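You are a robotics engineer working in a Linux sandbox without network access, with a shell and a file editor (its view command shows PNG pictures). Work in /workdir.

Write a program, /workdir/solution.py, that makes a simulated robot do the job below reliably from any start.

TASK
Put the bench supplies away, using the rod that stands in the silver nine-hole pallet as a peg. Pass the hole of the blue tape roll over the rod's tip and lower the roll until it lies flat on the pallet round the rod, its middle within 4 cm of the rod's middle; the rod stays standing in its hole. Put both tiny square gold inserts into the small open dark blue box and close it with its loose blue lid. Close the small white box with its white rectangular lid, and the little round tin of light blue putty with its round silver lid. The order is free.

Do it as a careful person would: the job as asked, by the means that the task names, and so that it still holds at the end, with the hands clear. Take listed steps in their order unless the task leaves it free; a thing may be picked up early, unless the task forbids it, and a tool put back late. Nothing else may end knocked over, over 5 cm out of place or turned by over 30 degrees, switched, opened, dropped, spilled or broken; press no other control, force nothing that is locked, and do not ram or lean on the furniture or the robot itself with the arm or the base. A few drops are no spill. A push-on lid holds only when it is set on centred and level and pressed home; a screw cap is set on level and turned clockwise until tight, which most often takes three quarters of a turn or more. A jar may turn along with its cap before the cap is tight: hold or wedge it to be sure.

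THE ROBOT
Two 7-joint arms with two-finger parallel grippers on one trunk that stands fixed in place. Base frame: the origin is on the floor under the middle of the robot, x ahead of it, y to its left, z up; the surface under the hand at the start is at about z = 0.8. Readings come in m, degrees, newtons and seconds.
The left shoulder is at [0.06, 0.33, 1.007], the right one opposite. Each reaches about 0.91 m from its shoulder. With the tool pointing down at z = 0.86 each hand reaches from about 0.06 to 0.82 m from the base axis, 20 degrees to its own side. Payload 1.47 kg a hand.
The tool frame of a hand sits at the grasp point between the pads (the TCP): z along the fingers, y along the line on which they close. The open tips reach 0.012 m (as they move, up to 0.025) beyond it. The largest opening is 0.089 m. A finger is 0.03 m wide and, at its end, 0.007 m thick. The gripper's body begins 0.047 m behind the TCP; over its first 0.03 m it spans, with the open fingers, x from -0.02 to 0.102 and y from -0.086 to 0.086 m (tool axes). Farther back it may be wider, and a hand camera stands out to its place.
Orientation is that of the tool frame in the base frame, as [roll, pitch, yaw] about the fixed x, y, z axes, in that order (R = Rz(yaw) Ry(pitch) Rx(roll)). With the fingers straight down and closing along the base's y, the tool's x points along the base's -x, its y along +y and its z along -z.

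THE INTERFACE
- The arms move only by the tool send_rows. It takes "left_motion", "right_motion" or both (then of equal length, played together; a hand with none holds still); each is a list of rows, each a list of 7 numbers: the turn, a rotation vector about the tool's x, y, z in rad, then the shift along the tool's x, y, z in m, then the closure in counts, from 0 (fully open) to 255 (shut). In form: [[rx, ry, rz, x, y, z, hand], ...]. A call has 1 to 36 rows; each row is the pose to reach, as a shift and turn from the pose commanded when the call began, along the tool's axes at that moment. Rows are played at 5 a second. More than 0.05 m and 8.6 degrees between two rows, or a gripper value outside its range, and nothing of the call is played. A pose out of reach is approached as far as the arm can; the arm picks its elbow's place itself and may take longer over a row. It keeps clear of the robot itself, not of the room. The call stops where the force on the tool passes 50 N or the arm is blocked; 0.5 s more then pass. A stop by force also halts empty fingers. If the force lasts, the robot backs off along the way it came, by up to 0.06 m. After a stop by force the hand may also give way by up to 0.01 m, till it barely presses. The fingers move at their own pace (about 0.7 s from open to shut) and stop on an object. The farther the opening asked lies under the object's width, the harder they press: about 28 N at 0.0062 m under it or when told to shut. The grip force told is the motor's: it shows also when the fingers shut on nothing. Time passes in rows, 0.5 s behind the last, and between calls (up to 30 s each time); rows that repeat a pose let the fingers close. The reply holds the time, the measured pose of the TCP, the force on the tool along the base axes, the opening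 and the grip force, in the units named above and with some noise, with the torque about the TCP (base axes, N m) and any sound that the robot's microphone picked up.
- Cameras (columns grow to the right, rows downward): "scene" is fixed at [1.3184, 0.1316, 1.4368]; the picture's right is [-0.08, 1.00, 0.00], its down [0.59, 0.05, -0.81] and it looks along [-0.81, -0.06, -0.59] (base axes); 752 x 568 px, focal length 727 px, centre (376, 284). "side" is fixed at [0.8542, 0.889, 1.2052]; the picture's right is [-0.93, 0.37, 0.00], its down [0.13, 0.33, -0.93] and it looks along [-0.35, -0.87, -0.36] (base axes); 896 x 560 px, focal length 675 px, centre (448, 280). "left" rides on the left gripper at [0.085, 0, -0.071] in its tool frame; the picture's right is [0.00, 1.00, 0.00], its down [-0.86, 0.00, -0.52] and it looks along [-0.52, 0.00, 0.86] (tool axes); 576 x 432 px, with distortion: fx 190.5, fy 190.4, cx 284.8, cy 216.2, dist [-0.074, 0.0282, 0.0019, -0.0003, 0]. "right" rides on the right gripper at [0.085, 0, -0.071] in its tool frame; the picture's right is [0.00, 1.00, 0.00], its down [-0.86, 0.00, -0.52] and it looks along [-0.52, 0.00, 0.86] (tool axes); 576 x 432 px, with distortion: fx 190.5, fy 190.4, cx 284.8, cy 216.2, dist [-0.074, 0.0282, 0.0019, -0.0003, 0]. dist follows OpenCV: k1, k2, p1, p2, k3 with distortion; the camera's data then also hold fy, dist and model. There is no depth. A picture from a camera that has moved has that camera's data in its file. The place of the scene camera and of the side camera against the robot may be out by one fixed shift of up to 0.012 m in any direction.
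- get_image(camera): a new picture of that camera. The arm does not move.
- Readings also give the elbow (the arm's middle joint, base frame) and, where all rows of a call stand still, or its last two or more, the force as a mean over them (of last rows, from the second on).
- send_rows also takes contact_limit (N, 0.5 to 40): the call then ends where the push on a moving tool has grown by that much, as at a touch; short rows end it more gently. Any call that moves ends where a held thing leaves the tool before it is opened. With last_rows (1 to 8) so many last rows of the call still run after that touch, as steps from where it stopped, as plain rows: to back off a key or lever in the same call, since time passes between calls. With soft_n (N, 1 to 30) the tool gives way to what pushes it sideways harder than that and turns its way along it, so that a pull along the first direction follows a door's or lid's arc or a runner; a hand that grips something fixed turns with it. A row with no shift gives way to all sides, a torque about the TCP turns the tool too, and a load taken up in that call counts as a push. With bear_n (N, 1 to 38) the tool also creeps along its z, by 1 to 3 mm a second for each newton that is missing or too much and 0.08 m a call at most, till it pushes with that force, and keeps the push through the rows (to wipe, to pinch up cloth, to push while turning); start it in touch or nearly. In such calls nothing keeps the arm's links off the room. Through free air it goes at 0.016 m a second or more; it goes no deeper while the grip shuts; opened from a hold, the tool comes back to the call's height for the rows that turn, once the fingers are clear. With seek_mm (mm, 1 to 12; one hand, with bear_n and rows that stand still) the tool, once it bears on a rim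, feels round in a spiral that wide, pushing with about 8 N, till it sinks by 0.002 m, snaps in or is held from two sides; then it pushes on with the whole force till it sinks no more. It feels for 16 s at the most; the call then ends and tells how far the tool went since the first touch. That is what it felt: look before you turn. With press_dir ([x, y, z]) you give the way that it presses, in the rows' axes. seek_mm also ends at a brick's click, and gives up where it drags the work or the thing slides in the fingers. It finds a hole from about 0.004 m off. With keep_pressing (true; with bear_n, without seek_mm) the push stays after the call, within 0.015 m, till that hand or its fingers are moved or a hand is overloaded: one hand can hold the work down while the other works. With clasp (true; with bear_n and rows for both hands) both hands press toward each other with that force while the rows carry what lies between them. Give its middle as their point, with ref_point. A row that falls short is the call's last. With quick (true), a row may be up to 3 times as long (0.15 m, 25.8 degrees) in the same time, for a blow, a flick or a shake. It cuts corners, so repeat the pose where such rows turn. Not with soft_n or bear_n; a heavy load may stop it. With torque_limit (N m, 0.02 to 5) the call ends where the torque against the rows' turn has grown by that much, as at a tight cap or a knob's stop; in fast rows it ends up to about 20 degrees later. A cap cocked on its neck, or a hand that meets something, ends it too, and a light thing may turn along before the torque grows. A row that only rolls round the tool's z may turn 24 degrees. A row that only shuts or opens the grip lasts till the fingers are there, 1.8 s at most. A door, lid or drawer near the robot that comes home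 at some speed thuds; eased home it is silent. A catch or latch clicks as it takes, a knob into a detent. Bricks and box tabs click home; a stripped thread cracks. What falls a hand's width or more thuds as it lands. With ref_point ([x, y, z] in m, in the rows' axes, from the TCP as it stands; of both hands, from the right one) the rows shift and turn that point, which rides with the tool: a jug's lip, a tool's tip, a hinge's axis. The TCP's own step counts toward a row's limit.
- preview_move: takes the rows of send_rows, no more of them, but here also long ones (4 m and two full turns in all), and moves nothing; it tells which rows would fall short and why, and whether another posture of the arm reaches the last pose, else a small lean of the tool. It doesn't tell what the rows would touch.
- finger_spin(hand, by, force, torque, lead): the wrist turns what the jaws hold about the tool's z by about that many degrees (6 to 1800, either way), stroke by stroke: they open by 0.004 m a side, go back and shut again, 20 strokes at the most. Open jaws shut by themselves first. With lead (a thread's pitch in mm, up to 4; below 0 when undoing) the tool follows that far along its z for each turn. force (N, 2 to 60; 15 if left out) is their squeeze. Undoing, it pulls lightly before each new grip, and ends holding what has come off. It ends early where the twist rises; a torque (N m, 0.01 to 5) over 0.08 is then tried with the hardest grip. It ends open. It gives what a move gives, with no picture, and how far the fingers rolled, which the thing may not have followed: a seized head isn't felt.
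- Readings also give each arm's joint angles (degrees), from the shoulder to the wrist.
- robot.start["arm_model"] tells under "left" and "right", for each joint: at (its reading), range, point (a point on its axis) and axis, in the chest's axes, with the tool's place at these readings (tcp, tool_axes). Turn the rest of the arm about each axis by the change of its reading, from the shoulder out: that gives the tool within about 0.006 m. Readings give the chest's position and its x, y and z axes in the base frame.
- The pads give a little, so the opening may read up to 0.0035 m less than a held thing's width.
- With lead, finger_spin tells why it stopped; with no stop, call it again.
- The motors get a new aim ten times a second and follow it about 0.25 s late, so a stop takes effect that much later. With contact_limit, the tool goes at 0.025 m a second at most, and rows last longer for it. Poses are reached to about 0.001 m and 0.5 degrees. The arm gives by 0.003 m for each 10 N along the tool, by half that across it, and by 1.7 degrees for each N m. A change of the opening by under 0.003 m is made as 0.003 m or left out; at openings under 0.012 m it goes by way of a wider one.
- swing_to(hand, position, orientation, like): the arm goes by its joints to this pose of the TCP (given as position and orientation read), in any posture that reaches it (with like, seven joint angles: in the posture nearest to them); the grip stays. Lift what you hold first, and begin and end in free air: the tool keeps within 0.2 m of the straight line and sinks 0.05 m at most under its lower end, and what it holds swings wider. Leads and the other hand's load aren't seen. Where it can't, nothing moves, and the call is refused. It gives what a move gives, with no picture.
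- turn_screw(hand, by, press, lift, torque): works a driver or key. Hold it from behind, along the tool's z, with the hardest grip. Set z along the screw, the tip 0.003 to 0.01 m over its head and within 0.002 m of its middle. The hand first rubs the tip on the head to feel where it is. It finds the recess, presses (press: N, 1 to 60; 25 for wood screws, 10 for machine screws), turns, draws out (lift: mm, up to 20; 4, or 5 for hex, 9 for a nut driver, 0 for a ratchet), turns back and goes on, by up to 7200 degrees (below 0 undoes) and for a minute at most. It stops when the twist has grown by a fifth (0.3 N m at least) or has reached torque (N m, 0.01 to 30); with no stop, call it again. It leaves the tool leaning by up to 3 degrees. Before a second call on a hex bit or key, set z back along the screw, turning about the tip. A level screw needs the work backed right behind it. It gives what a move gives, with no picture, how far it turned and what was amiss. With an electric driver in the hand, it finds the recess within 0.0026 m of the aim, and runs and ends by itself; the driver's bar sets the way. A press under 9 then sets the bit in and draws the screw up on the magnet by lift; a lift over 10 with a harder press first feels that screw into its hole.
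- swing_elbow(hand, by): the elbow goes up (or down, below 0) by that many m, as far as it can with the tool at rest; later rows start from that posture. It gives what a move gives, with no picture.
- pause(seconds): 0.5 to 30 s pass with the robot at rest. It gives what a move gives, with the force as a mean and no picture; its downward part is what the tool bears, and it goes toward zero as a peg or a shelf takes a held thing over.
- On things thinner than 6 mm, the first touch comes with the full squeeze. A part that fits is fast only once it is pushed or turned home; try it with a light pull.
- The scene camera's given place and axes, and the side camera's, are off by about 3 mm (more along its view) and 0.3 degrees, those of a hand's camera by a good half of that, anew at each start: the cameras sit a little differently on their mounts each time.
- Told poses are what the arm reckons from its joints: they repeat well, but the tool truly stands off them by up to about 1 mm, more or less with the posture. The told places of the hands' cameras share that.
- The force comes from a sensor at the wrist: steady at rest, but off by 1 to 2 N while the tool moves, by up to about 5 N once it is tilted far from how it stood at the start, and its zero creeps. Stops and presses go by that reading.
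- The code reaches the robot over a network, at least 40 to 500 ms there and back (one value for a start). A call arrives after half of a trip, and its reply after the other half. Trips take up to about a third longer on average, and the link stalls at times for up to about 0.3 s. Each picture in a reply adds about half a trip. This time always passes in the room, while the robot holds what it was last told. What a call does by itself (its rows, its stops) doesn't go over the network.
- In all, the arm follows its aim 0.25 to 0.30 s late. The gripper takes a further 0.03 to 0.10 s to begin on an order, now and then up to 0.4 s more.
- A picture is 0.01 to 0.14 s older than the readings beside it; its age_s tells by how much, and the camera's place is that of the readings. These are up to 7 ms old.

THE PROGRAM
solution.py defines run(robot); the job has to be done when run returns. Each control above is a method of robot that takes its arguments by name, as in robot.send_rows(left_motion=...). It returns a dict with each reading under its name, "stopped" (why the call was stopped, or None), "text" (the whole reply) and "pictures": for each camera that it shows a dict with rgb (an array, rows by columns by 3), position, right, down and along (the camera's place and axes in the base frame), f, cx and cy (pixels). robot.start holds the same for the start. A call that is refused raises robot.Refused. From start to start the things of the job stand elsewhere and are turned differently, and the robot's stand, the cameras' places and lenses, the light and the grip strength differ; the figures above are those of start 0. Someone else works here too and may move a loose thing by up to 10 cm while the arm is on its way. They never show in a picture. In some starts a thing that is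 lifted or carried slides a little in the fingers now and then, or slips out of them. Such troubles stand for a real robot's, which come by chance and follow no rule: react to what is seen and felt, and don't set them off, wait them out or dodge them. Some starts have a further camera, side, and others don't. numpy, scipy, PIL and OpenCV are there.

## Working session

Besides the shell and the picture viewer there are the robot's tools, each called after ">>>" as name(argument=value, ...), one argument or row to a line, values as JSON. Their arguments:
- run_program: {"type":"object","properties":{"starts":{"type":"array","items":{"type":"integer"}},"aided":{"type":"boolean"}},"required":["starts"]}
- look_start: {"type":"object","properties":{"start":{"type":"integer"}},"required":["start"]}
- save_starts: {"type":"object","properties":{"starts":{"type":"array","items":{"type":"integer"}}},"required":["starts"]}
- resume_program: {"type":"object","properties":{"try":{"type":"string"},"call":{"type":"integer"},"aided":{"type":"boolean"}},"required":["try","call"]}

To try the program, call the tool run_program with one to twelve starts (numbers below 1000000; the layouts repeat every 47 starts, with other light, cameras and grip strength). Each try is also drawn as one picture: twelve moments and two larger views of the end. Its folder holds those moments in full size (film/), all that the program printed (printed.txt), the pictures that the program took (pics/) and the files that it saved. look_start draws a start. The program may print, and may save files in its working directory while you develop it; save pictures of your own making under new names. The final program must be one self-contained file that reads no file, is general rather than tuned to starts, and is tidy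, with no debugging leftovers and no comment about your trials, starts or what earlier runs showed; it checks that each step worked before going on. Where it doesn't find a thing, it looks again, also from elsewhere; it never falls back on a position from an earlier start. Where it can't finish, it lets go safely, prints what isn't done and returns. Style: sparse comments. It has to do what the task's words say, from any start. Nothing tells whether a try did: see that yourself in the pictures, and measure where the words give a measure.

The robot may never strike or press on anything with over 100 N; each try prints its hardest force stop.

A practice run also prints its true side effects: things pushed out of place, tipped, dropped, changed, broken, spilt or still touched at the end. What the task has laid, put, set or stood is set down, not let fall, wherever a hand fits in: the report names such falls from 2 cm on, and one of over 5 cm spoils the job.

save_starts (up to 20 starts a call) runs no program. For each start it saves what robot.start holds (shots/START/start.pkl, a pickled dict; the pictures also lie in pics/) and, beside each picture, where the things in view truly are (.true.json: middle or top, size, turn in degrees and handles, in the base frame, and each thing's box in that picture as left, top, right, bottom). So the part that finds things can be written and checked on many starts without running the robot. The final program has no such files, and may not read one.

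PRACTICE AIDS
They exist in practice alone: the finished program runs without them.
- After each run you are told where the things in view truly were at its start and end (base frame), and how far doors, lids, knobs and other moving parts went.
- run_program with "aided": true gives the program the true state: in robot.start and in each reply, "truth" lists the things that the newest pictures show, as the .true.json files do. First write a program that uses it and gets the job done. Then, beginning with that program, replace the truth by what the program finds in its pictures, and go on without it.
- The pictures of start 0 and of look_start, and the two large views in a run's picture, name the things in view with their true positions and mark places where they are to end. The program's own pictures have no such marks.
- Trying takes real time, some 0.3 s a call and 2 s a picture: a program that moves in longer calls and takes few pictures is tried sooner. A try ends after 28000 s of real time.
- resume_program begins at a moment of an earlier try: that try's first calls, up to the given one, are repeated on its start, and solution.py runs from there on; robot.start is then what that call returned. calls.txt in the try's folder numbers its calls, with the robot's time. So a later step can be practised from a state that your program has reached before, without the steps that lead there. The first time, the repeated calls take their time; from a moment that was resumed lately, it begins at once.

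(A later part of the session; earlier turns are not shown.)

```bash
cd /workdir; cat > summ.py <<'E'
import pickle,json,glob,os,sys
import numpy as np
from collections import defaultdict
D=defaultdict(list)
for s in sorted(int(x) for x in os.listdir('shots')):
    d=pickle.load(open(f'shots/{s}/start.pkl','rb'))
    T={}
    for f in glob.glob(f'shots/{s}/pics/*.true.json'):
        for t in json.load(open(f))['things']:
            T[(t['name'],tuple(t['centre']))]=t
    for t in T.values(): D[t['name']].append((s,t))
    p=d['pictures']['scene']
    print(s,list(d['pictures']),p['position'],p['along'],p['f'],p['rgb'].shape,d['left_position'],d['right_position'],d['left_orientation'],d['chest position'],d['pictures']['left']['f'],d['pictures']['left']['rgb'].shape)
for n,l in D.items():
    print(n)
    for s,t in l: print('  ',s,t['centre'],t['size'],t['yaw'],t['tilt'],t['foot_top_z'])
E
python3 summ.py
```

```text
0 ['scene', 'right', 'left', 'side'] [1.3184 0.1316 1.4368] [-0.8058 -0.0631 -0.5889] 727.0 (568, 752, 3) [0.3409, 0.3138, 1.1082] [0.4626, -0.0048, 1.0715] [180.0, 0.0, -179.8] [0.0001, 0.0, 1.0069] 190.5 (432, 576, 3)
1 ['scene', 'right', 'left', 'side'] [ 1.3206 -0.0936  1.2878] [-0.9145  0.1153 -0.3878] 773.1 (568, 752, 3) [0.4064, 0.2217, 1.1026] [0.3852, -0.07, 1.1028] [179.9, 0.0, -180.0] [0.0, -0.0001, 1.007] 190.5 (432, 576, 3)
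2 ['scene', 'right', 'left', 'side'] [ 0.9331 -0.6018  1.4205] [-0.411   0.7037 -0.5796] 735.7 (568, 752, 3) [0.4046, 0.2242, 1.0643] [0.3731, -0.1195, 1.0926] [180.0, 0.0, 179.9] [0.0001, -0.0002, 1.0071] 190.5 (432, 576, 3)
3 ['scene', 'right', 'left', 'side'] [1.1164 0.6513 1.1743] [-0.7782 -0.5482 -0.3065] 678.6 (568, 752, 3) [0.3492, 0.4858, 1.1659] [0.4471, -0.432, 1.1677] [180.0, 0.0, -180.0] [0.0002, 0.0, 1.0069] 190.5 (432, 576, 3)
4 ['scene', 'right', 'left', 'side'] [0.8047 0.5999 1.5211] [-0.2731 -0.6285 -0.7283] 647.8 (568, 752, 3) [0.4006, 0.2312, 1.0739] [0.4592, -0.056, 1.1156] [179.8, 0.2, 179.8] [0.0001, -0.0001, 1.0071] 190.5 (432, 576, 3)
5 ['scene', 'right', 'left', 'side'] [0.4667 0.08   1.9471] [ 0.108   0.0022 -0.9941] 510.7 (568, 752, 3) [0.4962, 0.4431, 1.0662] [0.3187, -0.4693, 1.1727] [-180.0, 0.1, 180.0] [-0.0002, 0.0001, 1.0069] 190.5 (432, 576, 3)
6 ['scene', 'right', 'left', 'side'] [1.0431 0.0172 1.6071] [-0.5736 -0.0943 -0.8137] 614.4 (568, 752, 3) [0.3601, 0.1533, 1.1563] [0.363, -0.1453, 1.1395] [180.0, 0.0, 179.9] [0.0, -0.0001, 1.0069] 190.5 (432, 576, 3)
7 ['scene', 'right', 'left', 'side'] [ 0.6614 -0.1542  1.8639] [-0.2639  0.0603 -0.9627] 575.8 (568, 752, 3) [0.3594, 0.292, 1.0927] [0.3137, -0.4783, 1.1643] [180.0, 0.1, -180.0] [0.0, 0.0001, 1.0072] 190.5 (432, 576, 3)
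8 ['scene', 'right', 'left', 'side'] [0.6485 0.7867 1.3068] [-0.2617 -0.8337 -0.4863] 704.1 (568, 752, 3) [0.3785, 0.2666, 1.12] [0.3158, -0.4743, 1.2066] [180.0, -0.1, 180.0] [-0.0001, 0.0002, 1.0071] 190.5 (432, 576, 3)
9 ['scene', 'right', 'left', 'side'] [0.2652 0.2154 1.8256] [ 0.1628 -0.0899 -0.9826] 780.3 (568, 752, 3) [0.4465, 0.3592, 1.096] [0.4621, -0.025, 1.1026] [-180.0, 0.0, 179.9] [0.0, -0.0001, 1.0068] 190.5 (432, 576, 3)
10 ['scene', 'right', 'left', 'side'] [ 1.0152 -0.0964  1.5076] [-0.6636 -0.2172 -0.7159] 718.7 (568, 752, 3) [0.463, -0.0031, 1.0606] [0.3704, -0.3958, 1.1184] [-180.0, 0.0, 180.0] [0.0001, 0.0001, 1.0068] 190.5 (432, 576, 3)
11 ['scene', 'right', 'left', 'side'] [1.2753 0.4001 1.2754] [-0.7706 -0.4553 -0.446 ] 649.1 (568, 752, 3) [0.3249, 0.2187, 1.1634] [0.3696, -0.1284, 1.1401] [-180.0, 0.0, 179.9] [0.0001, -0.0002, 1.0071] 190.5 (432, 576, 3)
12 ['scene', 'right', 'left', 'side'] [1.0682 0.2229 1.6281] [-0.5928 -0.2249 -0.7733] 676.1 (568, 752, 3) [0.3266, 0.2166, 1.1363] [0.3887, -0.0442, 1.0996] [-180.0, 0.0, 180.0] [0.0, -0.0001, 1.0069] 190.5 (432, 576, 3)
13 ['scene', 'right', 'left', 'side'] [0.7635 0.637  1.1537] [-0.3383 -0.9023 -0.2674] 703.0 (568, 752, 3) [0.3589, 0.1564, 1.1376] [0.3736, -0.1164, 1.086] [179.9, 0.1, 179.8] [0.0001, -0.0, 1.007] 190.5 (432, 576, 3)
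14 ['scene', 'right', 'left', 'side'] [ 1.3812 -0.0087  1.2443] [-0.9271  0.0166 -0.3746] 689.9 (568, 752, 3) [0.4738, 0.412, 1.0687] [0.3822, -0.0889, 1.1418] [-180.0, -0.1, -179.9] [0.0001, 0.0, 1.007] 190.5 (432, 576, 3)
15 ['scene', 'right', 'left', 'side'] [1.2545 0.3373 1.2008] [-0.8    -0.4865 -0.3511] 698.2 (568, 752, 3) [0.3477, 0.1806, 1.1325] [0.3735, -0.1172, 1.1418] [-180.0, -0.1, 180.0] [-0.0, 0.0002, 1.007] 190.5 (432, 576, 3)
16 ['scene', 'right', 'left', 'side'] [1.2525 0.2292 1.4082] [-0.7835 -0.1701 -0.5976] 672.0 (568, 752, 3) [0.406, 0.3799, 1.0777] [0.4615, -0.0456, 1.1038] [-180.0, 0.0, -180.0] [0.0001, -0.0001, 1.0069] 190.5 (432, 576, 3)
17 ['scene', 'right', 'left', 'side'] [ 0.4776 -0.1135  1.8209] [ 0.0202  0.1249 -0.992 ] 780.3 (568, 752, 3) [0.3872, 0.2535, 1.0798] [0.3671, -0.1363, 1.1107] [179.9, 0.1, 180.0] [0.0, 0.0002, 1.007] 190.5 (432, 576, 3)
18 ['scene', 'right', 'left', 'side'] [0.8547 0.6458 1.1149] [-0.4154 -0.8848 -0.2113] 693.8 (568, 752, 3) [0.4219, 0.1898, 1.0595] [0.4331, -0.1633, 1.0631] [-180.0, 0.0, -180.0] [-0.0001, 0.0, 1.007] 190.5 (432, 576, 3)
19 ['scene', 'right', 'left', 'side'] [0.9637 0.0762 1.694 ] [-0.4996 -0.015  -0.8661] 739.8 (568, 752, 3) [0.3558, 0.2956, 1.1292] [0.388, -0.0542, 1.1283] [180.0, 0.1, 180.0] [-0.0, -0.0, 1.007] 190.5 (432, 576, 3)
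20 ['scene', 'right', 'left', 'side'] [ 0.7213 -0.1669  1.9176] [-0.2532  0.1273 -0.959 ] 516.9 (568, 752, 3) [0.4081, 0.3249, 1.1382] [0.314, -0.4777, 1.1715] [-180.0, 0.0, 180.0] [0.0001, -0.0001, 1.007] 190.5 (432, 576, 3)
21 ['scene', 'right', 'left', 'side'] [1.0434 0.2302 1.5459] [-0.6351 -0.2516 -0.7303] 643.1 (568, 752, 3) [0.3202, 0.226, 1.1581] [0.3798, -0.0939, 1.168] [-179.8, 0.1, -180.0] [-0.0, 0.0002, 1.0071] 190.5 (432, 576, 3)
22 ['scene', 'right', 'left', 'side'] [0.863  0.5772 1.4578] [-0.4778 -0.5544 -0.6814] 675.5 (568, 752, 3) [0.4598, 0.3883, 1.068] [0.3898, -0.0404, 1.0645] [-180.0, 0.0, 179.9] [0.0001, -0.0, 1.0068] 190.5 (432, 576, 3)
23 ['scene', 'right', 'left', 'side'] [0.4619 0.5451 1.7236] [ 0.2535 -0.5558 -0.7917] 780.3 (568, 752, 3) [0.3323, 0.2071, 1.1534] [0.3998, -0.5417, 1.166] [180.0, 0.0, 180.0] [0.0001, -0.0001, 1.0071] 190.5 (432, 576, 3)
24 ['scene', 'right', 'left', 'side'] [1.2203 0.0982 1.5511] [-0.7356 -0.09   -0.6714] 661.1 (568, 752, 3) [0.3739, 0.2727, 1.0982] [0.3772, -0.1052, 1.1376] [-180.0, 0.0, -179.9] [0.0001, -0.0002, 1.0072] 190.5 (432, 576, 3)
25 ['scene', 'right', 'left', 'side'] [0.5988 0.1493 1.7279] [-0.1562  0.0283 -0.9873] 714.3 (568, 752, 3) [0.403, 0.4489, 1.0713] [0.3901, -0.0351, 1.0694] [179.9, 0.0, 179.9] [0.0002, 0.0, 1.007] 190.5 (432, 576, 3)
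26 ['scene', 'right', 'left', 'side'] [0.7153 0.7349 1.1397] [-0.3288 -0.8881 -0.3212] 719.4 (568, 752, 3) [0.42, 0.1951, 1.0576] [0.2977, -0.5024, 1.1158] [180.0, -0.1, -179.9] [0.0001, 0.0001, 1.007] 190.5 (432, 576, 3)
27 ['scene', 'right', 'left', 'side'] [0.7931 0.6683 1.4427] [-0.3988 -0.6474 -0.6495] 690.4 (568, 752, 3) [0.3275, 0.3269, 1.1537] [0.39, -0.0367, 1.0779] [-179.9, -0.1, 179.9] [0.0001, -0.0001, 1.007] 190.5 (432, 576, 3)
28 ['scene', 'right', 'left', 'side'] [ 1.069  -0.3028  1.46  ] [-0.6405  0.4733 -0.6048] 725.1 (568, 752, 3) [0.4205, 0.4218, 1.0622] [0.4616, 0.027, 1.0703] [-179.9, -0.1, -180.0] [0.0, -0.0001, 1.0071] 190.5 (432, 576, 3)
29 ['scene', 'right', 'left', 'side'] [0.4218 0.1546 1.7517] [ 0.0269 -0.2201 -0.9751] 767.7 (568, 752, 3) [0.3349, 0.2017, 1.1376] [0.362, -0.1495, 1.1513] [-179.9, -0.1, 179.9] [0.0002, 0.0003, 1.007] 190.5 (432, 576, 3)
30 ['scene', 'right', 'left', 'side'] [ 0.673  -0.2567  2.1696] [-0.1976 -0.0383 -0.9795] 780.3 (568, 752, 3) [0.3918, -0.0006, 1.1285] [0.4122, -0.4358, 1.1318] [-180.0, 0.0, -180.0] [-0.0001, 0.0, 1.0069] 190.5 (432, 576, 3)
masking tape
   0 [0.782, -0.158, 0.812] [0.112, 0.112, 0.025] -160.0 0 [0.8, 0.825]
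   1 [0.679, 0.055, 0.812] [0.112, 0.112, 0.025] -129.0 0 [0.8, 0.825]
   2 [0.757, 0.09, 0.812] [0.112, 0.112, 0.025] 16.0 0 [0.8, 0.825]
   3 [0.661, 0.157, 0.812] [0.112, 0.112, 0.025] -117.0 0 [0.8, 0.825]
   4 [0.756, -0.19, 0.812] [0.112, 0.112, 0.025] 75.0 0 [0.8, 0.825]
   5 [0.753, -0.134, 0.812] [0.112, 0.112, 0.025] 111.0 0 [0.8, 0.825]
   6 [0.675, -0.289, 0.812] [0.112, 0.112, 0.025] -80.0 0 [0.8, 0.825]
   7 [0.615, 0.003, 0.812] [0.112, 0.112, 0.025] 7.0 0 [0.8, 0.825]
   8 [0.695, -0.222, 0.812] [0.112, 0.112, 0.025] -67.0 0 [0.8, 0.825]
   9 [0.606, 0.184, 0.812] [0.112, 0.112, 0.025] -138.0 0 [0.8, 0.825]
   10 [0.515, -0.443, 0.812] [0.112, 0.112, 0.025] 25.0 0 [0.8, 0.825]
   11 [0.698, -0.109, 0.812] [0.112, 0.112, 0.025] 33.0 0 [0.8, 0.825]
   12 [0.66, 0.053, 0.812] [0.112, 0.112, 0.025] -33.0 0 [0.8, 0.825]
   13 [0.663, -0.193, 0.812] [0.112, 0.112, 0.025] 143.0 0 [0.8, 0.825]
   14 [0.759, 0.076, 0.812] [0.112, 0.112, 0.025] 63.0 0 [0.8, 0.825]
   15 [0.601, -0.106, 0.812] [0.112, 0.112, 0.025] 87.0 0 [0.8, 0.825]
   16 [0.716, 0.054, 0.812] [0.112, 0.112, 0.025] 71.0 0 [0.8, 0.825]
   17 [0.669, -0.014, 0.812] [0.112, 0.112, 0.025] -70.0 0 [0.8, 0.825]
   18 [0.732, -0.001, 0.812] [0.112, 0.112, 0.025] -107.0 0 [0.8, 0.825]
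   19 [0.668, -0.013, 0.812] [0.112, 0.112, 0.025] 93.0 0 [0.8, 0.825]
   20 [0.65, -0.123, 0.812] [0.112, 0.112, 0.025] -175.0 0 [0.8, 0.825]
   21 [0.717, -0.008, 0.812] [0.112, 0.112, 0.025] -84.0 0 [0.8, 0.825]
   22 [0.624, 0.118, 0.812] [0.112, 0.112, 0.025] 68.0 0 [0.8, 0.825]
   23 [0.781, -0.219, 0.812] [0.112, 0.112, 0.025] 49.0 0 [0.8, 0.825]
   24 [0.583, -0.012, 0.812] [0.112, 0.112, 0.025] 4.0 0 [0.8, 0.825]
   25 [0.677, 0.09, 0.812] [0.112, 0.112, 0.025] 172.0 0 [0.8, 0.825]
   26 [0.683, -0.227, 0.812] [0.112, 0.112, 0.025] -56.0 0 [0.8, 0.825]
   27 [0.65, -0.097, 0.812] [0.112, 0.112, 0.025] -168.0 0 [0.8, 0.825]
   28 [0.656, -0.081, 0.812] [0.112, 0.112, 0.025] 51.0 0 [0.8, 0.825]
   29 [0.717, -0.058, 0.812] [0.112, 0.112, 0.025] 101.0 0 [0.8, 0.825]
   30 [0.556, -0.511, 0.812] [0.112, 0.112, 0.025] 134.0 0 [0.8, 0.825]
aluminium rod pallet
   0 [0.551, -0.108, 0.833] [0.15, 0.14, 0.065] 166.0 0 [0.8, 0.865]
   1 [0.432, -0.284, 0.833] [0.15, 0.14, 0.065] -155.0 0 [0.8, 0.865]
   2 [0.766, -0.182, 0.833] [0.15, 0.14, 0.065] -173.0 0 [0.8, 0.865]
   3 [0.483, -0.135, 0.833] [0.15, 0.14, 0.065] -78.0 0 [0.8, 0.865]
   4 [0.584, -0.436, 0.833] [0.15, 0.14, 0.065] -178.0 0 [0.8, 0.865]
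   5 [0.567, -0.152, 0.833] [0.15, 0.14, 0.065] 15.0 0 [0.8, 0.865]
   6 [0.486, -0.206, 0.833] [0.15, 0.14, 0.065] -165.0 0 [0.8, 0.865]
   7 [0.527, -0.267, 0.833] [0.15, 0.14, 0.065] -165.0 0 [0.8, 0.865]
   8 [0.427, -0.203, 0.833] [0.15, 0.14, 0.065] -1.0 0 [0.8, 0.865]
   9 [0.526, -0.051, 0.833] [0.15, 0.14, 0.065] -2.0 0 [0.8, 0.865]
   10 [0.245, -0.64, 0.833] [0.15, 0.14, 0.065] -15.0 0 [0.8, 0.865]
   11 [0.741, -0.311, 0.833] [0.15, 0.14, 0.065] -85.0 0 [0.8, 0.865]
   12 [0.743, -0.311, 0.833] [0.15, 0.14, 0.065] -121.0 0 [0.8, 0.865]
   13 [0.685, -0.39, 0.833] [0.15, 0.14, 0.065] -153.0 0 [0.8, 0.865]
   14 [0.617, -0.307, 0.833] [0.15, 0.14, 0.065] -146.0 0 [0.8, 0.865]
   15 [0.748, -0.395, 0.833] [0.15, 0.14, 0.065] -61.0 0 [0.8, 0.865]
   16 [0.721, -0.174, 0.833] [0.15, 0.14, 0.065] -160.0 0 [0.8, 0.865]
   17 [0.694, -0.184, 0.833] [0.15, 0.14, 0.065] 0.0 0 [0.8, 0.865]
   18 [0.611, -0.303, 0.833] [0.15, 0.14, 0.065] 150.0 0 [0.8, 0.865]
   19 [0.591, -0.234, 0.833] [0.15, 0.14, 0.065] -61.0 0 [0.8, 0.865]
   20 [0.612, -0.289, 0.833] [0.15, 0.14, 0.065] -107.0 0 [0.8, 0.865]
   21 [0.63, -0.238, 0.833] [0.15, 0.14, 0.065] -131.0 0 [0.8, 0.865]
   22 [0.532, -0.246, 0.833] [0.15, 0.14, 0.065] -114.0 0 [0.8, 0.865]
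   23 [0.725, 0.01, 0.833] [0.15, 0.14, 0.065] 91.0 0 [0.8, 0.865]
   24 [0.643, -0.351, 0.833] [0.15, 0.14, 0.065] -51.0 0 [0.8, 0.865]
   25 [0.477, -0.088, 0.833] [0.15, 0.14, 0.065] -4.0 0 [0.8, 0.865]
   26 [0.401, -0.32, 0.833] [0.15, 0.14, 0.065] -136.0 0 [0.8, 0.865]
   27 [0.453, -0.064, 0.833] [0.15, 0.14, 0.065] -158.0 0 [0.8, 0.865]
   28 [0.465, -0.07, 0.833] [0.15, 0.14, 0.065] -75.0 0 [0.8, 0.865]
   29 [0.537, -0.245, 0.833] [0.15, 0.14, 0.065] -15.0 0 [0.8, 0.865]
   30 [0.258, -0.651, 0.833] [0.15, 0.14, 0.065] -161.0 0 [0.8, 0.865]
square carbide insert
   0 [0.691, 0.277, 0.802] [0.013, 0.013, 0.005] 114.0 0 [0.8, 0.805]
   0 [0.825, 0.373, 0.802] [0.013, 0.013, 0.005] -95.0 0 [0.8, 0.805]
   1 [0.732, 0.274, 0.802] [0.013, 0.013, 0.005] -29.0 0 [0.8, 0.805]
   1 [0.547, 0.108, 0.802] [0.013, 0.013, 0.005] 123.0 0 [0.8, 0.805]
   2 [0.77, 0.235, 0.802] [0.013, 0.013, 0.005] 97.0 0 [0.8, 0.805]
   2 [0.674, -0.035, 0.802] [0.013, 0.013, 0.005] 23.0 0 [0.8, 0.805]
   3 [0.576, 0.364, 0.802] [0.013, 0.013, 0.005] -94.0 0 [0.8, 0.805]
   3 [0.697, 0.327, 0.802] [0.013, 0.013, 0.005] 122.0 0 [0.8, 0.805]
   4 [0.765, 0.128, 0.802] [0.013, 0.013, 0.005] -61.0 0 [0.8, 0.805]
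   4 [0.734, 0.277, 0.802] [0.013, 0.013, 0.005] -113.0 0 [0.8, 0.805]
   5 [0.58, 0.188, 0.802] [0.013, 0.013, 0.005] 74.0 0 [0.8, 0.805]
   5 [0.568, 0.225, 0.802] [0.013, 0.013, 0.005] -24.0 0 [0.8, 0.805]
   6 [0.794, 0.061, 0.802] [0.013, 0.013, 0.005] 38.0 0 [0.8, 0.805]
   6 [0.769, 0.122, 0.802] [0.013, 0.013, 0.005] -8.0 0 [0.8, 0.805]
   7 [0.777, 0.184, 0.802] [0.013, 0.013, 0.005] 14.0 0 [0.8, 0.805]
   7 [0.504, 0.087, 0.802] [0.013, 0.013, 0.005] 89.0 0 [0.8, 0.805]
   8 [0.72, 0.267, 0.802] [0.013, 0.013, 0.005] -47.0 0 [0.8, 0.805]
   8 [0.636, 0.205, 0.802] [0.013, 0.013, 0.005] -24.0 0 [0.8, 0.805]
   9 [0.762, 0.318, 0.802] [0.013, 0.013, 0.005] -97.0 0 [0.8, 0.805]
   9 [0.497, 0.15, 0.802] [0.013, 0.013, 0.005] 38.0 0 [0.8, 0.805]
   10 [0.759, -0.474, 0.802] [0.013, 0.013, 0.005] -149.0 0 [0.8, 0.805]
   10 [0.612, -0.38, 0.802] [0.013, 0.013, 0.005] 125.0 0 [0.8, 0.805]
   11 [0.797, 0.299, 0.802] [0.013, 0.013, 0.005] -17.0 0 [0.8, 0.805]
   11 [0.712, 0.201, 0.802] [0.013, 0.013, 0.005] -146.0 0 [0.8, 0.805]
   12 [0.722, 0.151, 0.802] [0.013, 0.013, 0.005] -63.0 0 [0.8, 0.805]
   12 [0.683, 0.333, 0.802] [0.013, 0.013, 0.005] -40.0 0 [0.8, 0.805]
   13 [0.559, 0.056, 0.802] [0.013, 0.013, 0.005] 158.0 0 [0.8, 0.805]
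   13 [0.754, 0.07, 0.802] [0.013, 0.013, 0.005] 165.0 0 [0.8, 0.805]
   14 [0.846, 0.241, 0.802] [0.013, 0.013, 0.005] 65.0 0 [0.8, 0.805]
   14 [0.609, 0.086, 0.802] [0.013, 0.013, 0.005] -41.0 0 [0.8, 0.805]
   15 [0.797, 0.112, 0.802] [0.013, 0.013, 0.005] -3.0 0 [0.8, 0.805]
   15 [0.736, 0.225, 0.802] [0.013, 0.013, 0.005] -90.0 0 [0.8, 0.805]
   16 [0.806, 0.294, 0.802] [0.013, 0.013, 0.005] 126.0 0 [0.8, 0.805]
   16 [0.76, 0.168, 0.802] [0.013, 0.013, 0.005] 36.0 0 [0.8, 0.805]
   17 [0.663, 0.117, 0.802] [0.013, 0.013, 0.005] 38.0 0 [0.8, 0.805]
   17 [0.834, 0.166, 0.802] [0.013, 0.013, 0.005] 56.0 0 [0.8, 0.805]
   18 [0.485, 0.231, 0.802] [0.013, 0.013, 0.005] 103.0 0 [0.8, 0.805]
   18 [0.572, 0.102, 0.802] [0.013, 0.013, 0.005] -17.0 0 [0.8, 0.805]
   19 [0.749, 0.133, 0.802] [0.013, 0.013, 0.005] 113.0 0 [0.8, 0.805]
   19 [0.714, 0.275, 0.802] [0.013, 0.013, 0.005] -114.0 0 [0.8, 0.805]
   20 [0.633, 0.282, 0.802] [0.013, 0.013, 0.005] -137.0 0 [0.8, 0.805]
   20 [0.552, 0.005, 0.802] [0.013, 0.013, 0.005] 165.0 0 [0.8, 0.805]
   21 [0.661, 0.122, 0.802] [0.013, 0.013, 0.005] -75.0 0 [0.8, 0.805]
   21 [0.661, 0.082, 0.802] [0.013, 0.013, 0.005] -149.0 0 [0.8, 0.805]
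   22 [0.748, 0.182, 0.802] [0.013, 0.013, 0.005] -37.0 0 [0.8, 0.805]
   22 [0.542, 0.334, 0.802] [0.013, 0.013, 0.005] 29.0 0 [0.8, 0.805]
   23 [0.722, 0.108, 0.802] [0.013, 0.013, 0.005] -34.0 0 [0.8, 0.805]
   23 [0.859, 0.285, 0.802] [0.013, 0.013, 0.005] -102.0 0 [0.8, 0.805]
   24 [0.656, 0.252, 0.802] [0.013, 0.013, 0.005] -80.0 0 [0.8, 0.805]
   24 [0.749, 0.038, 0.802] [0.013, 0.013, 0.005] -32.0 0 [0.8, 0.805]
   25 [0.608, 0.399, 0.802] [0.013, 0.013, 0.005] -131.0 0 [0.8, 0.805]
< truncated lines 148-224 >
...  0 [0.545, 0.116, 0.806] [0.038, 0.038, 0.011] 30.0 0 [0.8, 0.811]
   1 [0.511, -0.079, 0.806] [0.038, 0.038, 0.011] 80.0 0 [0.8, 0.811]
   2 [0.58, -0.228, 0.806] [0.038, 0.038, 0.011] -163.0 0 [0.8, 0.811]
   3 [0.618, 0.027, 0.806] [0.038, 0.038, 0.011] -4.0 0 [0.8, 0.811]
   4 [0.623, 0.065, 0.806] [0.038, 0.038, 0.011] 93.0 0 [0.8, 0.811]
   5 [0.513, 0.016, 0.806] [0.038, 0.038, 0.011] -168.0 0 [0.8, 0.811]
   6 [0.801, -0.008, 0.806] [0.038, 0.038, 0.011] -59.0 0 [0.8, 0.811]
   7 [0.384, -0.115, 0.806] [0.038, 0.038, 0.011] -128.0 0 [0.8, 0.811]
   8 [0.48, 0.188, 0.806] [0.038, 0.038, 0.011] 8.0 0 [0.8, 0.811]
   9 [0.383, -0.067, 0.806] [0.038, 0.038, 0.011] -122.0 0 [0.8, 0.811]
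   10 [0.441, -0.359, 0.806] [0.038, 0.038, 0.011] -94.0 0 [0.8, 0.811]
   11 [0.472, -0.068, 0.806] [0.038, 0.038, 0.011] 50.0 0 [0.8, 0.811]
   12 [0.571, -0.17, 0.806] [0.038, 0.038, 0.011] 170.0 0 [0.8, 0.811]
   13 [0.497, -0.121, 0.806] [0.038, 0.038, 0.011] -48.0 0 [0.8, 0.811]
   14 [0.637, 0.011, 0.806] [0.038, 0.038, 0.011] 122.0 0 [0.8, 0.811]
   15 [0.484, -0.199, 0.806] [0.038, 0.038, 0.011] 112.0 0 [0.8, 0.811]
   16 [0.516, 0.099, 0.806] [0.038, 0.038, 0.011] -99.0 0 [0.8, 0.811]
   17 [0.796, 0.006, 0.806] [0.038, 0.038, 0.011] -92.0 0 [0.8, 0.811]
   18 [0.613, 0.051, 0.806] [0.038, 0.038, 0.011] 26.0 0 [0.8, 0.811]
   19 [0.534, -0.049, 0.806] [0.038, 0.038, 0.011] 164.0 0 [0.8, 0.811]
   20 [0.683, 0.136, 0.806] [0.038, 0.038, 0.011] 97.0 0 [0.8, 0.811]
   21 [0.429, -0.188, 0.806] [0.038, 0.038, 0.011] -47.0 0 [0.8, 0.811]
   22 [0.478, -0.024, 0.806] [0.038, 0.038, 0.011] -107.0 0 [0.8, 0.811]
   23 [0.536, -0.077, 0.806] [0.038, 0.038, 0.011] -108.0 0 [0.8, 0.811]
   24 [0.41, -0.083, 0.806] [0.038, 0.038, 0.011] -24.0 0 [0.8, 0.811]
   25 [0.454, 0.037, 0.806] [0.038, 0.038, 0.011] 9.0 0 [0.8, 0.811]
   26 [0.356, -0.089, 0.806] [0.038, 0.038, 0.011] 167.0 0 [0.8, 0.811]
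   27 [0.513, 0.081, 0.806] [0.038, 0.038, 0.011] -58.0 0 [0.8, 0.811]
   28 [0.674, 0.19, 0.806] [0.038, 0.038, 0.011] 65.0 0 [0.8, 0.811]
   29 [0.583, 0.143, 0.806] [0.038, 0.038, 0.011] 133.0 0 [0.8, 0.811]
   30 [0.375, -0.448, 0.806] [0.038, 0.038, 0.011] -51.0 0 [0.8, 0.811]
carbide rod blank
   0 [0.597, -0.076, 0.894] [0.01, 0.01, 0.1] 166.0 0 [0.844, 0.944]
   1 [0.448, -0.23, 0.894] [0.01, 0.01, 0.1] -155.0 0 [0.844, 0.944]
   4 [0.62, -0.392, 0.894] [0.01, 0.01, 0.1] -178.0 0 [0.844, 0.944]
   6 [0.511, -0.156, 0.894] [0.01, 0.01, 0.1] -165.0 0 [0.844, 0.944]
   7 [0.552, -0.216, 0.894] [0.01, 0.01, 0.1] -165.0 0 [0.844, 0.944]
   8 [0.389, -0.244, 0.894] [0.01, 0.01, 0.1] -1.0 0 [0.844, 0.944]
   9 [0.487, -0.091, 0.894] [0.01, 0.01, 0.1] -2.0 0 [0.844, 0.944]
   10 [0.198, -0.67, 0.894] [0.01, 0.01, 0.1] -15.0 0 [0.844, 0.944]
   11 [0.696, -0.278, 0.894] [0.01, 0.01, 0.1] -85.0 0 [0.844, 0.944]
   12 [0.726, -0.257, 0.894] [0.01, 0.01, 0.1] -121.0 0 [0.844, 0.944]
   13 [0.699, -0.335, 0.894] [0.01, 0.01, 0.1] -153.0 0 [0.844, 0.944]
   14 [0.625, -0.251, 0.894] [0.01, 0.01, 0.1] -146.0 0 [0.844, 0.944]
   16 [0.741, -0.121, 0.894] [0.01, 0.01, 0.1] -160.0 0 [0.844, 0.944]
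   17 [0.657, -0.226, 0.894] [0.01, 0.01, 0.1] 0.0 0 [0.844, 0.944]
   18 [0.664, -0.285, 0.894] [0.01, 0.01, 0.1] 150.0 0 [0.844, 0.944]
   19 [0.536, -0.221, 0.894] [0.01, 0.01, 0.1] -61.0 0 [0.844, 0.944]
   21 [0.623, -0.182, 0.894] [0.01, 0.01, 0.1] -131.0 0 [0.844, 0.944]
   22 [0.509, -0.195, 0.894] [0.01, 0.01, 0.1] -114.0 0 [0.844, 0.944]
   24 [0.587, -0.348, 0.894] [0.01, 0.01, 0.1] -51.0 0 [0.844, 0.944]
   25 [0.437, -0.127, 0.894] [0.01, 0.01, 0.1] -4.0 0 [0.844, 0.944]
   26 [0.398, -0.264, 0.894] [0.01, 0.01, 0.1] -136.0 0 [0.844, 0.944]
   27 [0.471, -0.011, 0.894] [0.01, 0.01, 0.1] -158.0 0 [0.844, 0.944]
   28 [0.415, -0.044, 0.894] [0.01, 0.01, 0.1] -75.0 0 [0.844, 0.944]
   29 [0.49, -0.276, 0.894] [0.01, 0.01, 0.1] -15.0 0 [0.844, 0.944]
   30 [0.279, -0.599, 0.894] [0.01, 0.01, 0.1] -161.0 0 [0.844, 0.944]
putty tin lid
   0 [0.47, 0.073, 0.803] [0.046, 0.046, 0.006] 180.0 0 [0.8, 0.806]
   1 [0.42, 0.036, 0.803] [0.046, 0.046, 0.006] 180.0 0 [0.8, 0.806]
   2 [0.47, 0.0, 0.803] [0.046, 0.046, 0.006] 180.0 0 [0.8, 0.806]
   4 [0.42, -0.015, 0.803] [0.046, 0.046, 0.006] 180.0 0 [0.8, 0.806]
   6 [0.47, -0.042, 0.803] [0.046, 0.046, 0.006] 180.0 0 [0.8, 0.806]
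   7 [0.42, 0.011, 0.803] [0.046, 0.046, 0.006] 180.0 0 [0.8, 0.806]
   8 [0.42, -0.042, 0.803] [0.046, 0.046, 0.006] 180.0 0 [0.8, 0.806]
   9 [0.37, 0.115, 0.803] [0.046, 0.046, 0.006] 180.0 0 [0.8, 0.806]
   10 [0.344, -0.32, 0.803] [0.046, 0.046, 0.006] 135.0 0 [0.8, 0.806]
   11 [0.42, -0.088, 0.803] [0.046, 0.046, 0.006] 180.0 0 [0.8, 0.806]
   12 [0.42, 0.017, 0.803] [0.046, 0.046, 0.006] 180.0 0 [0.8, 0.806]
   13 [0.386, -0.08, 0.803] [0.046, 0.046, 0.006] 180.0 0 [0.8, 0.806]
   14 [0.47, 0.003, 0.803] [0.046, 0.046, 0.006] 180.0 0 [0.8, 0.806]
   15 [0.42, -0.131, 0.803] [0.046, 0.046, 0.006] 180.0 0 [0.8, 0.806]
   16 [0.42, 0.033, 0.803] [0.046, 0.046, 0.006] 180.0 0 [0.8, 0.806]
   17 [0.47, -0.022, 0.803] [0.046, 0.046, 0.006] 180.0 0 [0.8, 0.806]
   18 [0.42, -0.166, 0.803] [0.046, 0.046, 0.006] 180.0 0 [0.8, 0.806]
   19 [0.42, -0.014, 0.803] [0.046, 0.046, 0.006] 180.0 0 [0.8, 0.806]
   21 [0.42, -0.019, 0.803] [0.046, 0.046, 0.006] 180.0 0 [0.8, 0.806]
   22 [0.42, 0.042, 0.803] [0.046, 0.046, 0.006] 180.0 0 [0.8, 0.806]
   23 [0.47, 0.015, 0.803] [0.046, 0.046, 0.006] 180.0 0 [0.8, 0.806]
   24 [0.42, 0.025, 0.803] [0.046, 0.046, 0.006] 180.0 0 [0.8, 0.806]
   25 [0.47, 0.088, 0.803] [0.046, 0.046, 0.006] 180.0 0 [0.8, 0.806]
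   26 [0.37, -0.035, 0.803] [0.046, 0.046, 0.006] 180.0 0 [0.8, 0.806]
   27 [0.42, 0.104, 0.803] [0.046, 0.046, 0.006] 180.0 0 [0.8, 0.806]
   28 [0.37, 0.092, 0.803] [0.046, 0.046, 0.006] 180.0 0 [0.8, 0.806]
   29 [0.42, -0.053, 0.803] [0.046, 0.046, 0.006] 180.0 0 [0.8, 0.806]
   30 [0.339, -0.325, 0.803] [0.046, 0.046, 0.006] 135.0 0 [0.8, 0.806]
insert box lid
   0 [0.47, 0.333, 0.806] [0.035, 0.051, 0.012] 180.0 0 [0.8, 0.812]
   1 [0.42, 0.296, 0.806] [0.035, 0.051, 0.012] 180.0 0 [0.8, 0.812]
   2 [0.47, 0.26, 0.806] [0.035, 0.051, 0.012] 180.0 0 [0.8, 0.812]
   3 [0.37, 0.427, 0.806] [0.035, 0.051, 0.012] 180.0 0 [0.8, 0.812]
   4 [0.42, 0.245, 0.806] [0.035, 0.051, 0.012] 180.0 0 [0.8, 0.812]
   5 [0.42, 0.331, 0.806] [0.035, 0.051, 0.012] -180.0 0 [0.8, 0.812]
   6 [0.47, 0.218, 0.806] [0.035, 0.051, 0.012] 180.0 0 [0.8, 0.812]
   7 [0.42, 0.271, 0.806] [0.035, 0.051, 0.012] 180.0 0 [0.8, 0.812]
   8 [0.42, 0.218, 0.806] [0.035, 0.051, 0.012] 180.0 0 [0.8, 0.812]
   9 [0.37, 0.375, 0.806] [0.035, 0.051, 0.012] 180.0 0 [0.8, 0.812]
   10 [0.528, -0.136, 0.806] [0.035, 0.051, 0.012] 135.0 0 [0.8, 0.812]
   11 [0.42, 0.172, 0.806] [0.035, 0.051, 0.012] 180.0 0 [0.8, 0.812]
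   12 [0.42, 0.277, 0.806] [0.035, 0.051, 0.012] 180.0 0 [0.8, 0.812]
   13 [0.386, 0.18, 0.806] [0.035, 0.051, 0.012] 180.0 0 [0.8, 0.812]
   14 [0.47, 0.263, 0.806] [0.035, 0.051, 0.012] 180.0 0 [0.8, 0.812]
   15 [0.42, 0.129, 0.806] [0.035, 0.051, 0.012] 180.0 0 [0.8, 0.812]
   16 [0.42, 0.293, 0.806] [0.035, 0.051, 0.012] 180.0 0 [0.8, 0.812]
   17 [0.47, 0.238, 0.806] [0.035, 0.051, 0.012] 180.0 0 [0.8, 0.812]
   18 [0.42, 0.094, 0.806] [0.035, 0.051, 0.012] 180.0 0 [0.8, 0.812]
   19 [0.42, 0.246, 0.806] [0.035, 0.051, 0.012] 180.0 0 [0.8, 0.812]
   20 [0.42, 0.283, 0.806] [0.035, 0.051, 0.012] 180.0 0 [0.8, 0.812]
   21 [0.42, 0.241, 0.806] [0.035, 0.051, 0.012] 180.0 0 [0.8, 0.812]
   22 [0.42, 0.302, 0.806] [0.035, 0.051, 0.012] 180.0 0 [0.8, 0.812]
   23 [0.47, 0.275, 0.806] [0.035, 0.051, 0.012] 180.0 0 [0.8, 0.812]
   24 [0.42, 0.285, 0.806] [0.035, 0.051, 0.012] 180.0 0 [0.8, 0.812]
   25 [0.47, 0.348, 0.806] [0.035, 0.051, 0.012] 180.0 0 [0.8, 0.812]
   26 [0.37, 0.225, 0.806] [0.035, 0.051, 0.012] 180.0 0 [0.8, 0.812]
   27 [0.42, 0.364, 0.806] [0.035, 0.051, 0.012] 180.0 0 [0.8, 0.812]
   28 [0.37, 0.352, 0.806] [0.035, 0.051, 0.012] 180.0 0 [0.8, 0.812]
   29 [0.42, 0.207, 0.806] [0.035, 0.051, 0.012] 180.0 0 [0.8, 0.812]
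   30 [0.523, -0.141, 0.806] [0.035, 0.051, 0.012] 135.0 0 [0.8, 0.812]
label box lid
   0 [0.47, 0.203, 0.806] [0.035, 0.057, 0.012] 180.0 0 [0.8, 0.812]
   1 [0.42, 0.166, 0.806] [0.035, 0.057, 0.012] 180.0 0 [0.8, 0.812]
   2 [0.47, 0.13, 0.806] [0.035, 0.057, 0.012] 180.0 0 [0.8, 0.812]
   3 [0.37, 0.297, 0.806] [0.035, 0.057, 0.012] 180.0 0 [0.8, 0.812]
   4 [0.42, 0.115, 0.806] [0.035, 0.057, 0.012] 180.0 0 [0.8, 0.812]
   5 [0.42, 0.201, 0.806] [0.035, 0.057, 0.012] -180.0 0 [0.8, 0.812]
   6 [0.47, 0.088, 0.806] [0.035, 0.057, 0.012] 180.0 0 [0.8, 0.812]
   7 [0.42, 0.141, 0.806] [0.035, 0.057, 0.012] 180.0 0 [0.8, 0.812]
   8 [0.42, 0.088, 0.806] [0.035, 0.057, 0.012] 180.0 0 [0.8, 0.812]
   9 [0.37, 0.245, 0.806] [0.035, 0.057, 0.012] 180.0 0 [0.8, 0.812]
   10 [0.436, -0.228, 0.806] [0.035, 0.057, 0.012] 135.0 0 [0.8, 0.812]
   11 [0.42, 0.042, 0.806] [0.035, 0.057, 0.012] 180.0 0 [0.8, 0.812]
   12 [0.42, 0.147, 0.806] [0.035, 0.057, 0.012] 180.0 0 [0.8, 0.812]
   13 [0.386, 0.05, 0.806] [0.035, 0.057, 0.012] 180.0 0 [0.8, 0.812]
   14 [0.47, 0.133, 0.806] [0.035, 0.057, 0.012] 180.0 0 [0.8, 0.812]
   15 [0.42, -0.001, 0.806] [0.035, 0.057, 0.012] 180.0 0 [0.8, 0.812]
   16 [0.42, 0.163, 0.806] [0.035, 0.057, 0.012] 180.0 0 [0.8, 0.812]
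   17 [0.47, 0.108, 0.806] [0.035, 0.057, 0.012] 180.0 0 [0.8, 0.812]
   18 [0.42, -0.036, 0.806] [0.035, 0.057, 0.012] 180.0 0 [0.8, 0.812]
   19 [0.42, 0.116, 0.806] [0.035, 0.057, 0.012] 180.0 0 [0.8, 0.812]
   20 [0.42, 0.153, 0.806] [0.035, 0.057, 0.012] 180.0 0 [0.8, 0.812]
   21 [0.42, 0.111, 0.806] [0.035, 0.057, 0.012] 180.0 0 [0.8, 0.812]
   22 [0.42, 0.172, 0.806] [0.035, 0.057, 0.012] 180.0 0 [0.8, 0.812]
   23 [0.47, 0.145, 0.806] [0.035, 0.057, 0.012] 180.0 0 [0.8, 0.812]
   24 [0.42, 0.155, 0.806] [0.035, 0.057, 0.012] 180.0 0 [0.8, 0.812]
   25 [0.47, 0.218, 0.806] [0.035, 0.057, 0.012] 180.0 0 [0.8, 0.812]
   26 [0.37, 0.095, 0.806] [0.035, 0.057, 0.012] 180.0 0 [0.8, 0.812]
   27 [0.42, 0.234, 0.806] [0.035, 0.057, 0.012] 180.0 0 [0.8, 0.812]
   28 [0.37, 0.222, 0.806] [0.035, 0.057, 0.012] 180.0 0 [0.8, 0.812]
   29 [0.42, 0.077, 0.806] [0.035, 0.057, 0.012] 180.0 0 [0.8, 0.812]
   30 [0.431, -0.233, 0.806] [0.035, 0.057, 0.012] 135.0 0 [0.8, 0.812]
felt oiling block
   0 [0.49, 0.5, 0.812] [0.05, 0.034, 0.024] -165.0 0 [0.8, 0.824]
   1 [0.44, 0.45, 0.812] [0.05, 0.034, 0.024] -165.0 0 [0.8, 0.824]
   2 [0.49, 0.45, 0.812] [0.05, 0.034, 0.024] -165.0 0 [0.8, 0.824]
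   3 [0.39, 0.5, 0.812] [0.05, 0.034, 0.024] -165.0 0 [0.8, 0.824]
   4 [0.44, 0.45, 0.812] [0.05, 0.034, 0.024] -165.0 0 [0.8, 0.824]
   5 [0.44, 0.45, 0.812] [0.05, 0.034, 0.024] -165.0 0 [0.8, 0.824]
   7 [0.44, 0.45, 0.812] [0.05, 0.034, 0.024] -165.0 0 [0.8, 0.824]
   8 [0.44, 0.45, 0.812] [0.05, 0.034, 0.024] -165.0 0 [0.8, 0.824]
   9 [0.39, 0.45, 0.812] [0.05, 0.034, 0.024] -165.0 0 [0.8, 0.824]
   10 [0.629, -0.064, 0.812] [0.05, 0.034, 0.024] 150.0 0 [0.8, 0.824]
   12 [0.44, 0.45, 0.812] [0.05, 0.034, 0.024] -165.0 0 [0.8, 0.824]
   13 [0.44, 0.45, 0.812] [0.05, 0.034, 0.024] -165.0 0 [0.8, 0.824]
   14 [0.49, 0.45, 0.812] [0.05, 0.034, 0.024] -165.0 0 [0.8, 0.824]
   15 [0.44, 0.45, 0.812] [0.05, 0.034, 0.024] -165.0 0 [0.8, 0.824]
   16 [0.44, 0.5, 0.812] [0.05, 0.034, 0.024] -165.0 0 [0.8, 0.824]
   17 [0.49, 0.4, 0.812] [0.05, 0.034, 0.024] -165.0 0 [0.8, 0.824]
   18 [0.44, 0.4, 0.812] [0.05, 0.034, 0.024] -165.0 0 [0.8, 0.824]
   19 [0.44, 0.45, 0.812] [0.05, 0.034, 0.024] -165.0 0 [0.8, 0.824]
   20 [0.44, 0.45, 0.812] [0.05, 0.034, 0.024] -165.0 0 [0.8, 0.824]
   21 [0.44, 0.45, 0.812] [0.05, 0.034, 0.024] -165.0 0 [0.8, 0.824]
   22 [0.44, 0.45, 0.812] [0.05, 0.034, 0.024] -165.0 0 [0.8, 0.824]
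   23 [0.49, 0.4, 0.812] [0.05, 0.034, 0.024] -165.0 0 [0.8, 0.824]
   24 [0.44, 0.5, 0.812] [0.05, 0.034, 0.024] -165.0 0 [0.8, 0.824]
   25 [0.49, 0.5, 0.812] [0.05, 0.034, 0.024] -165.0 0 [0.8, 0.824]
   26 [0.39, 0.4, 0.812] [0.05, 0.034, 0.024] -165.0 0 [0.8, 0.824]
   27 [0.44, 0.5, 0.812] [0.05, 0.034, 0.024] -165.0 0 [0.8, 0.824]
   28 [0.39, 0.5, 0.812] [0.05, 0.034, 0.024] -165.0 0 [0.8, 0.824]
   29 [0.44, 0.4, 0.812] [0.05, 0.034, 0.024] -165.0 0 [0.8, 0.824]
   30 [0.629, -0.064, 0.812] [0.05, 0.034, 0.024] 150.0 0 [0.8, 0.824]
ruby tipped master pin
   0 [0.48, -0.38, 0.852] [0.01, 0.01, 0.088] 180.0 0 [0.808, 0.896]
   1 [0.43, -0.43, 0.852] [0.01, 0.01, 0.088] 180.0 0 [0.808, 0.896]
   2 [0.48, -0.43, 0.852] [0.01, 0.01, 0.088] 180.0 0 [0.808, 0.896]
   3 [0.38, -0.38, 0.852] [0.01, 0.01, 0.088] 180.0 0 [0.808, 0.896]
   5 [0.43, -0.43, 0.852] [0.01, 0.01, 0.088] -180.0 0 [0.808, 0.896]
   6 [0.48, -0.43, 0.852] [0.01, 0.01, 0.088] 180.0 0 [0.808, 0.896]
   7 [0.43, -0.43, 0.852] [0.01, 0.01, 0.088] 180.0 0 [0.808, 0.896]
   8 [0.43, -0.43, 0.852] [0.01, 0.01, 0.088] 180.0 0 [0.808, 0.896]
   11 [0.43, -0.38, 0.852] [0.01, 0.01, 0.088] 180.0 0 [0.808, 0.896]
   13 [0.43, -0.43, 0.852] [0.01, 0.01, 0.088] 180.0 0 [0.808, 0.896]
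   15 [0.43, -0.43, 0.852] [0.01, 0.01, 0.088] 180.0 0 [0.808, 0.896]
   16 [0.43, -0.38, 0.852] [0.01, 0.01, 0.088] 180.0 0 [0.808, 0.896]
   17 [0.48, -0.48, 0.852] [0.01, 0.01, 0.088] 180.0 0 [0.808, 0.896]
   18 [0.43, -0.48, 0.852] [0.01, 0.01, 0.088] 180.0 0 [0.808, 0.896]
   20 [0.43, -0.43, 0.852] [0.01, 0.01, 0.088] 180.0 0 [0.808, 0.896]
   22 [0.43, -0.43, 0.852] [0.01, 0.01, 0.088] 180.0 0 [0.808, 0.896]
   23 [0.48, -0.48, 0.852] [0.01, 0.01, 0.088] 180.0 0 [0.808, 0.896]
   24 [0.43, -0.38, 0.852] [0.01, 0.01, 0.088] 180.0 0 [0.808, 0.896]
   25 [0.48, -0.38, 0.852] [0.01, 0.01, 0.088] 180.0 0 [0.808, 0.896]
   26 [0.38, -0.48, 0.852] [0.01, 0.01, 0.088] 180.0 0 [0.808, 0.896]
   27 [0.43, -0.38, 0.852] [0.01, 0.01, 0.088] 180.0 0 [0.808, 0.896]
master pin stand
   2 [0.48, -0.43, 0.82] [0.04, 0.04, 0.04] 180.0 0 [0.8, 0.84]
   3 [0.38, -0.38, 0.82] [0.04, 0.04, 0.04] 180.0 0 [0.8, 0.84]
   5 [0.43, -0.43, 0.82] [0.04, 0.04, 0.04] -180.0 0 [0.8, 0.84]
   6 [0.48, -0.43, 0.82] [0.04, 0.04, 0.04] 180.0 0 [0.8, 0.84]
   7 [0.43, -0.43, 0.82] [0.04, 0.04, 0.04] 180.0 0 [0.8, 0.84]
   8 [0.43, -0.43, 0.82] [0.04, 0.04, 0.04] 180.0 0 [0.8, 0.84]
   11 [0.43, -0.38, 0.82] [0.04, 0.04, 0.04] 180.0 0 [0.8, 0.84]
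   13 [0.43, -0.43, 0.82] [0.04, 0.04, 0.04] 180.0 0 [0.8, 0.84]
   16 [0.43, -0.38, 0.82] [0.04, 0.04, 0.04] 180.0 0 [0.8, 0.84]
   18 [0.43, -0.48, 0.82] [0.04, 0.04, 0.04] 180.0 0 [0.8, 0.84]
   20 [0.43, -0.43, 0.82] [0.04, 0.04, 0.04] 180.0 0 [0.8, 0.84]
   23 [0.48, -0.48, 0.82] [0.04, 0.04, 0.04] 180.0 0 [0.8, 0.84]
   24 [0.43, -0.38, 0.82] [0.04, 0.04, 0.04] 180.0 0 [0.8, 0.84]
   25 [0.48, -0.38, 0.82] [0.04, 0.04, 0.04] 180.0 0 [0.8, 0.84]
   26 [0.38, -0.48, 0.82] [0.04, 0.04, 0.04] 180.0 0 [0.8, 0.84]
   27 [0.43, -0.38, 0.82] [0.04, 0.04, 0.04] 180.0 0 [0.8, 0.84]
machine hatch doorTraceback (most recent call last):
  File "/workdir/summ.py", line 16, in <module>
    for s,t in l: print('  ',s,t['centre'],t['size'],t['yaw'],t['tilt'],t['foot_top_z'])
                                           ~^^^^^^^^
KeyError: 'size'
```

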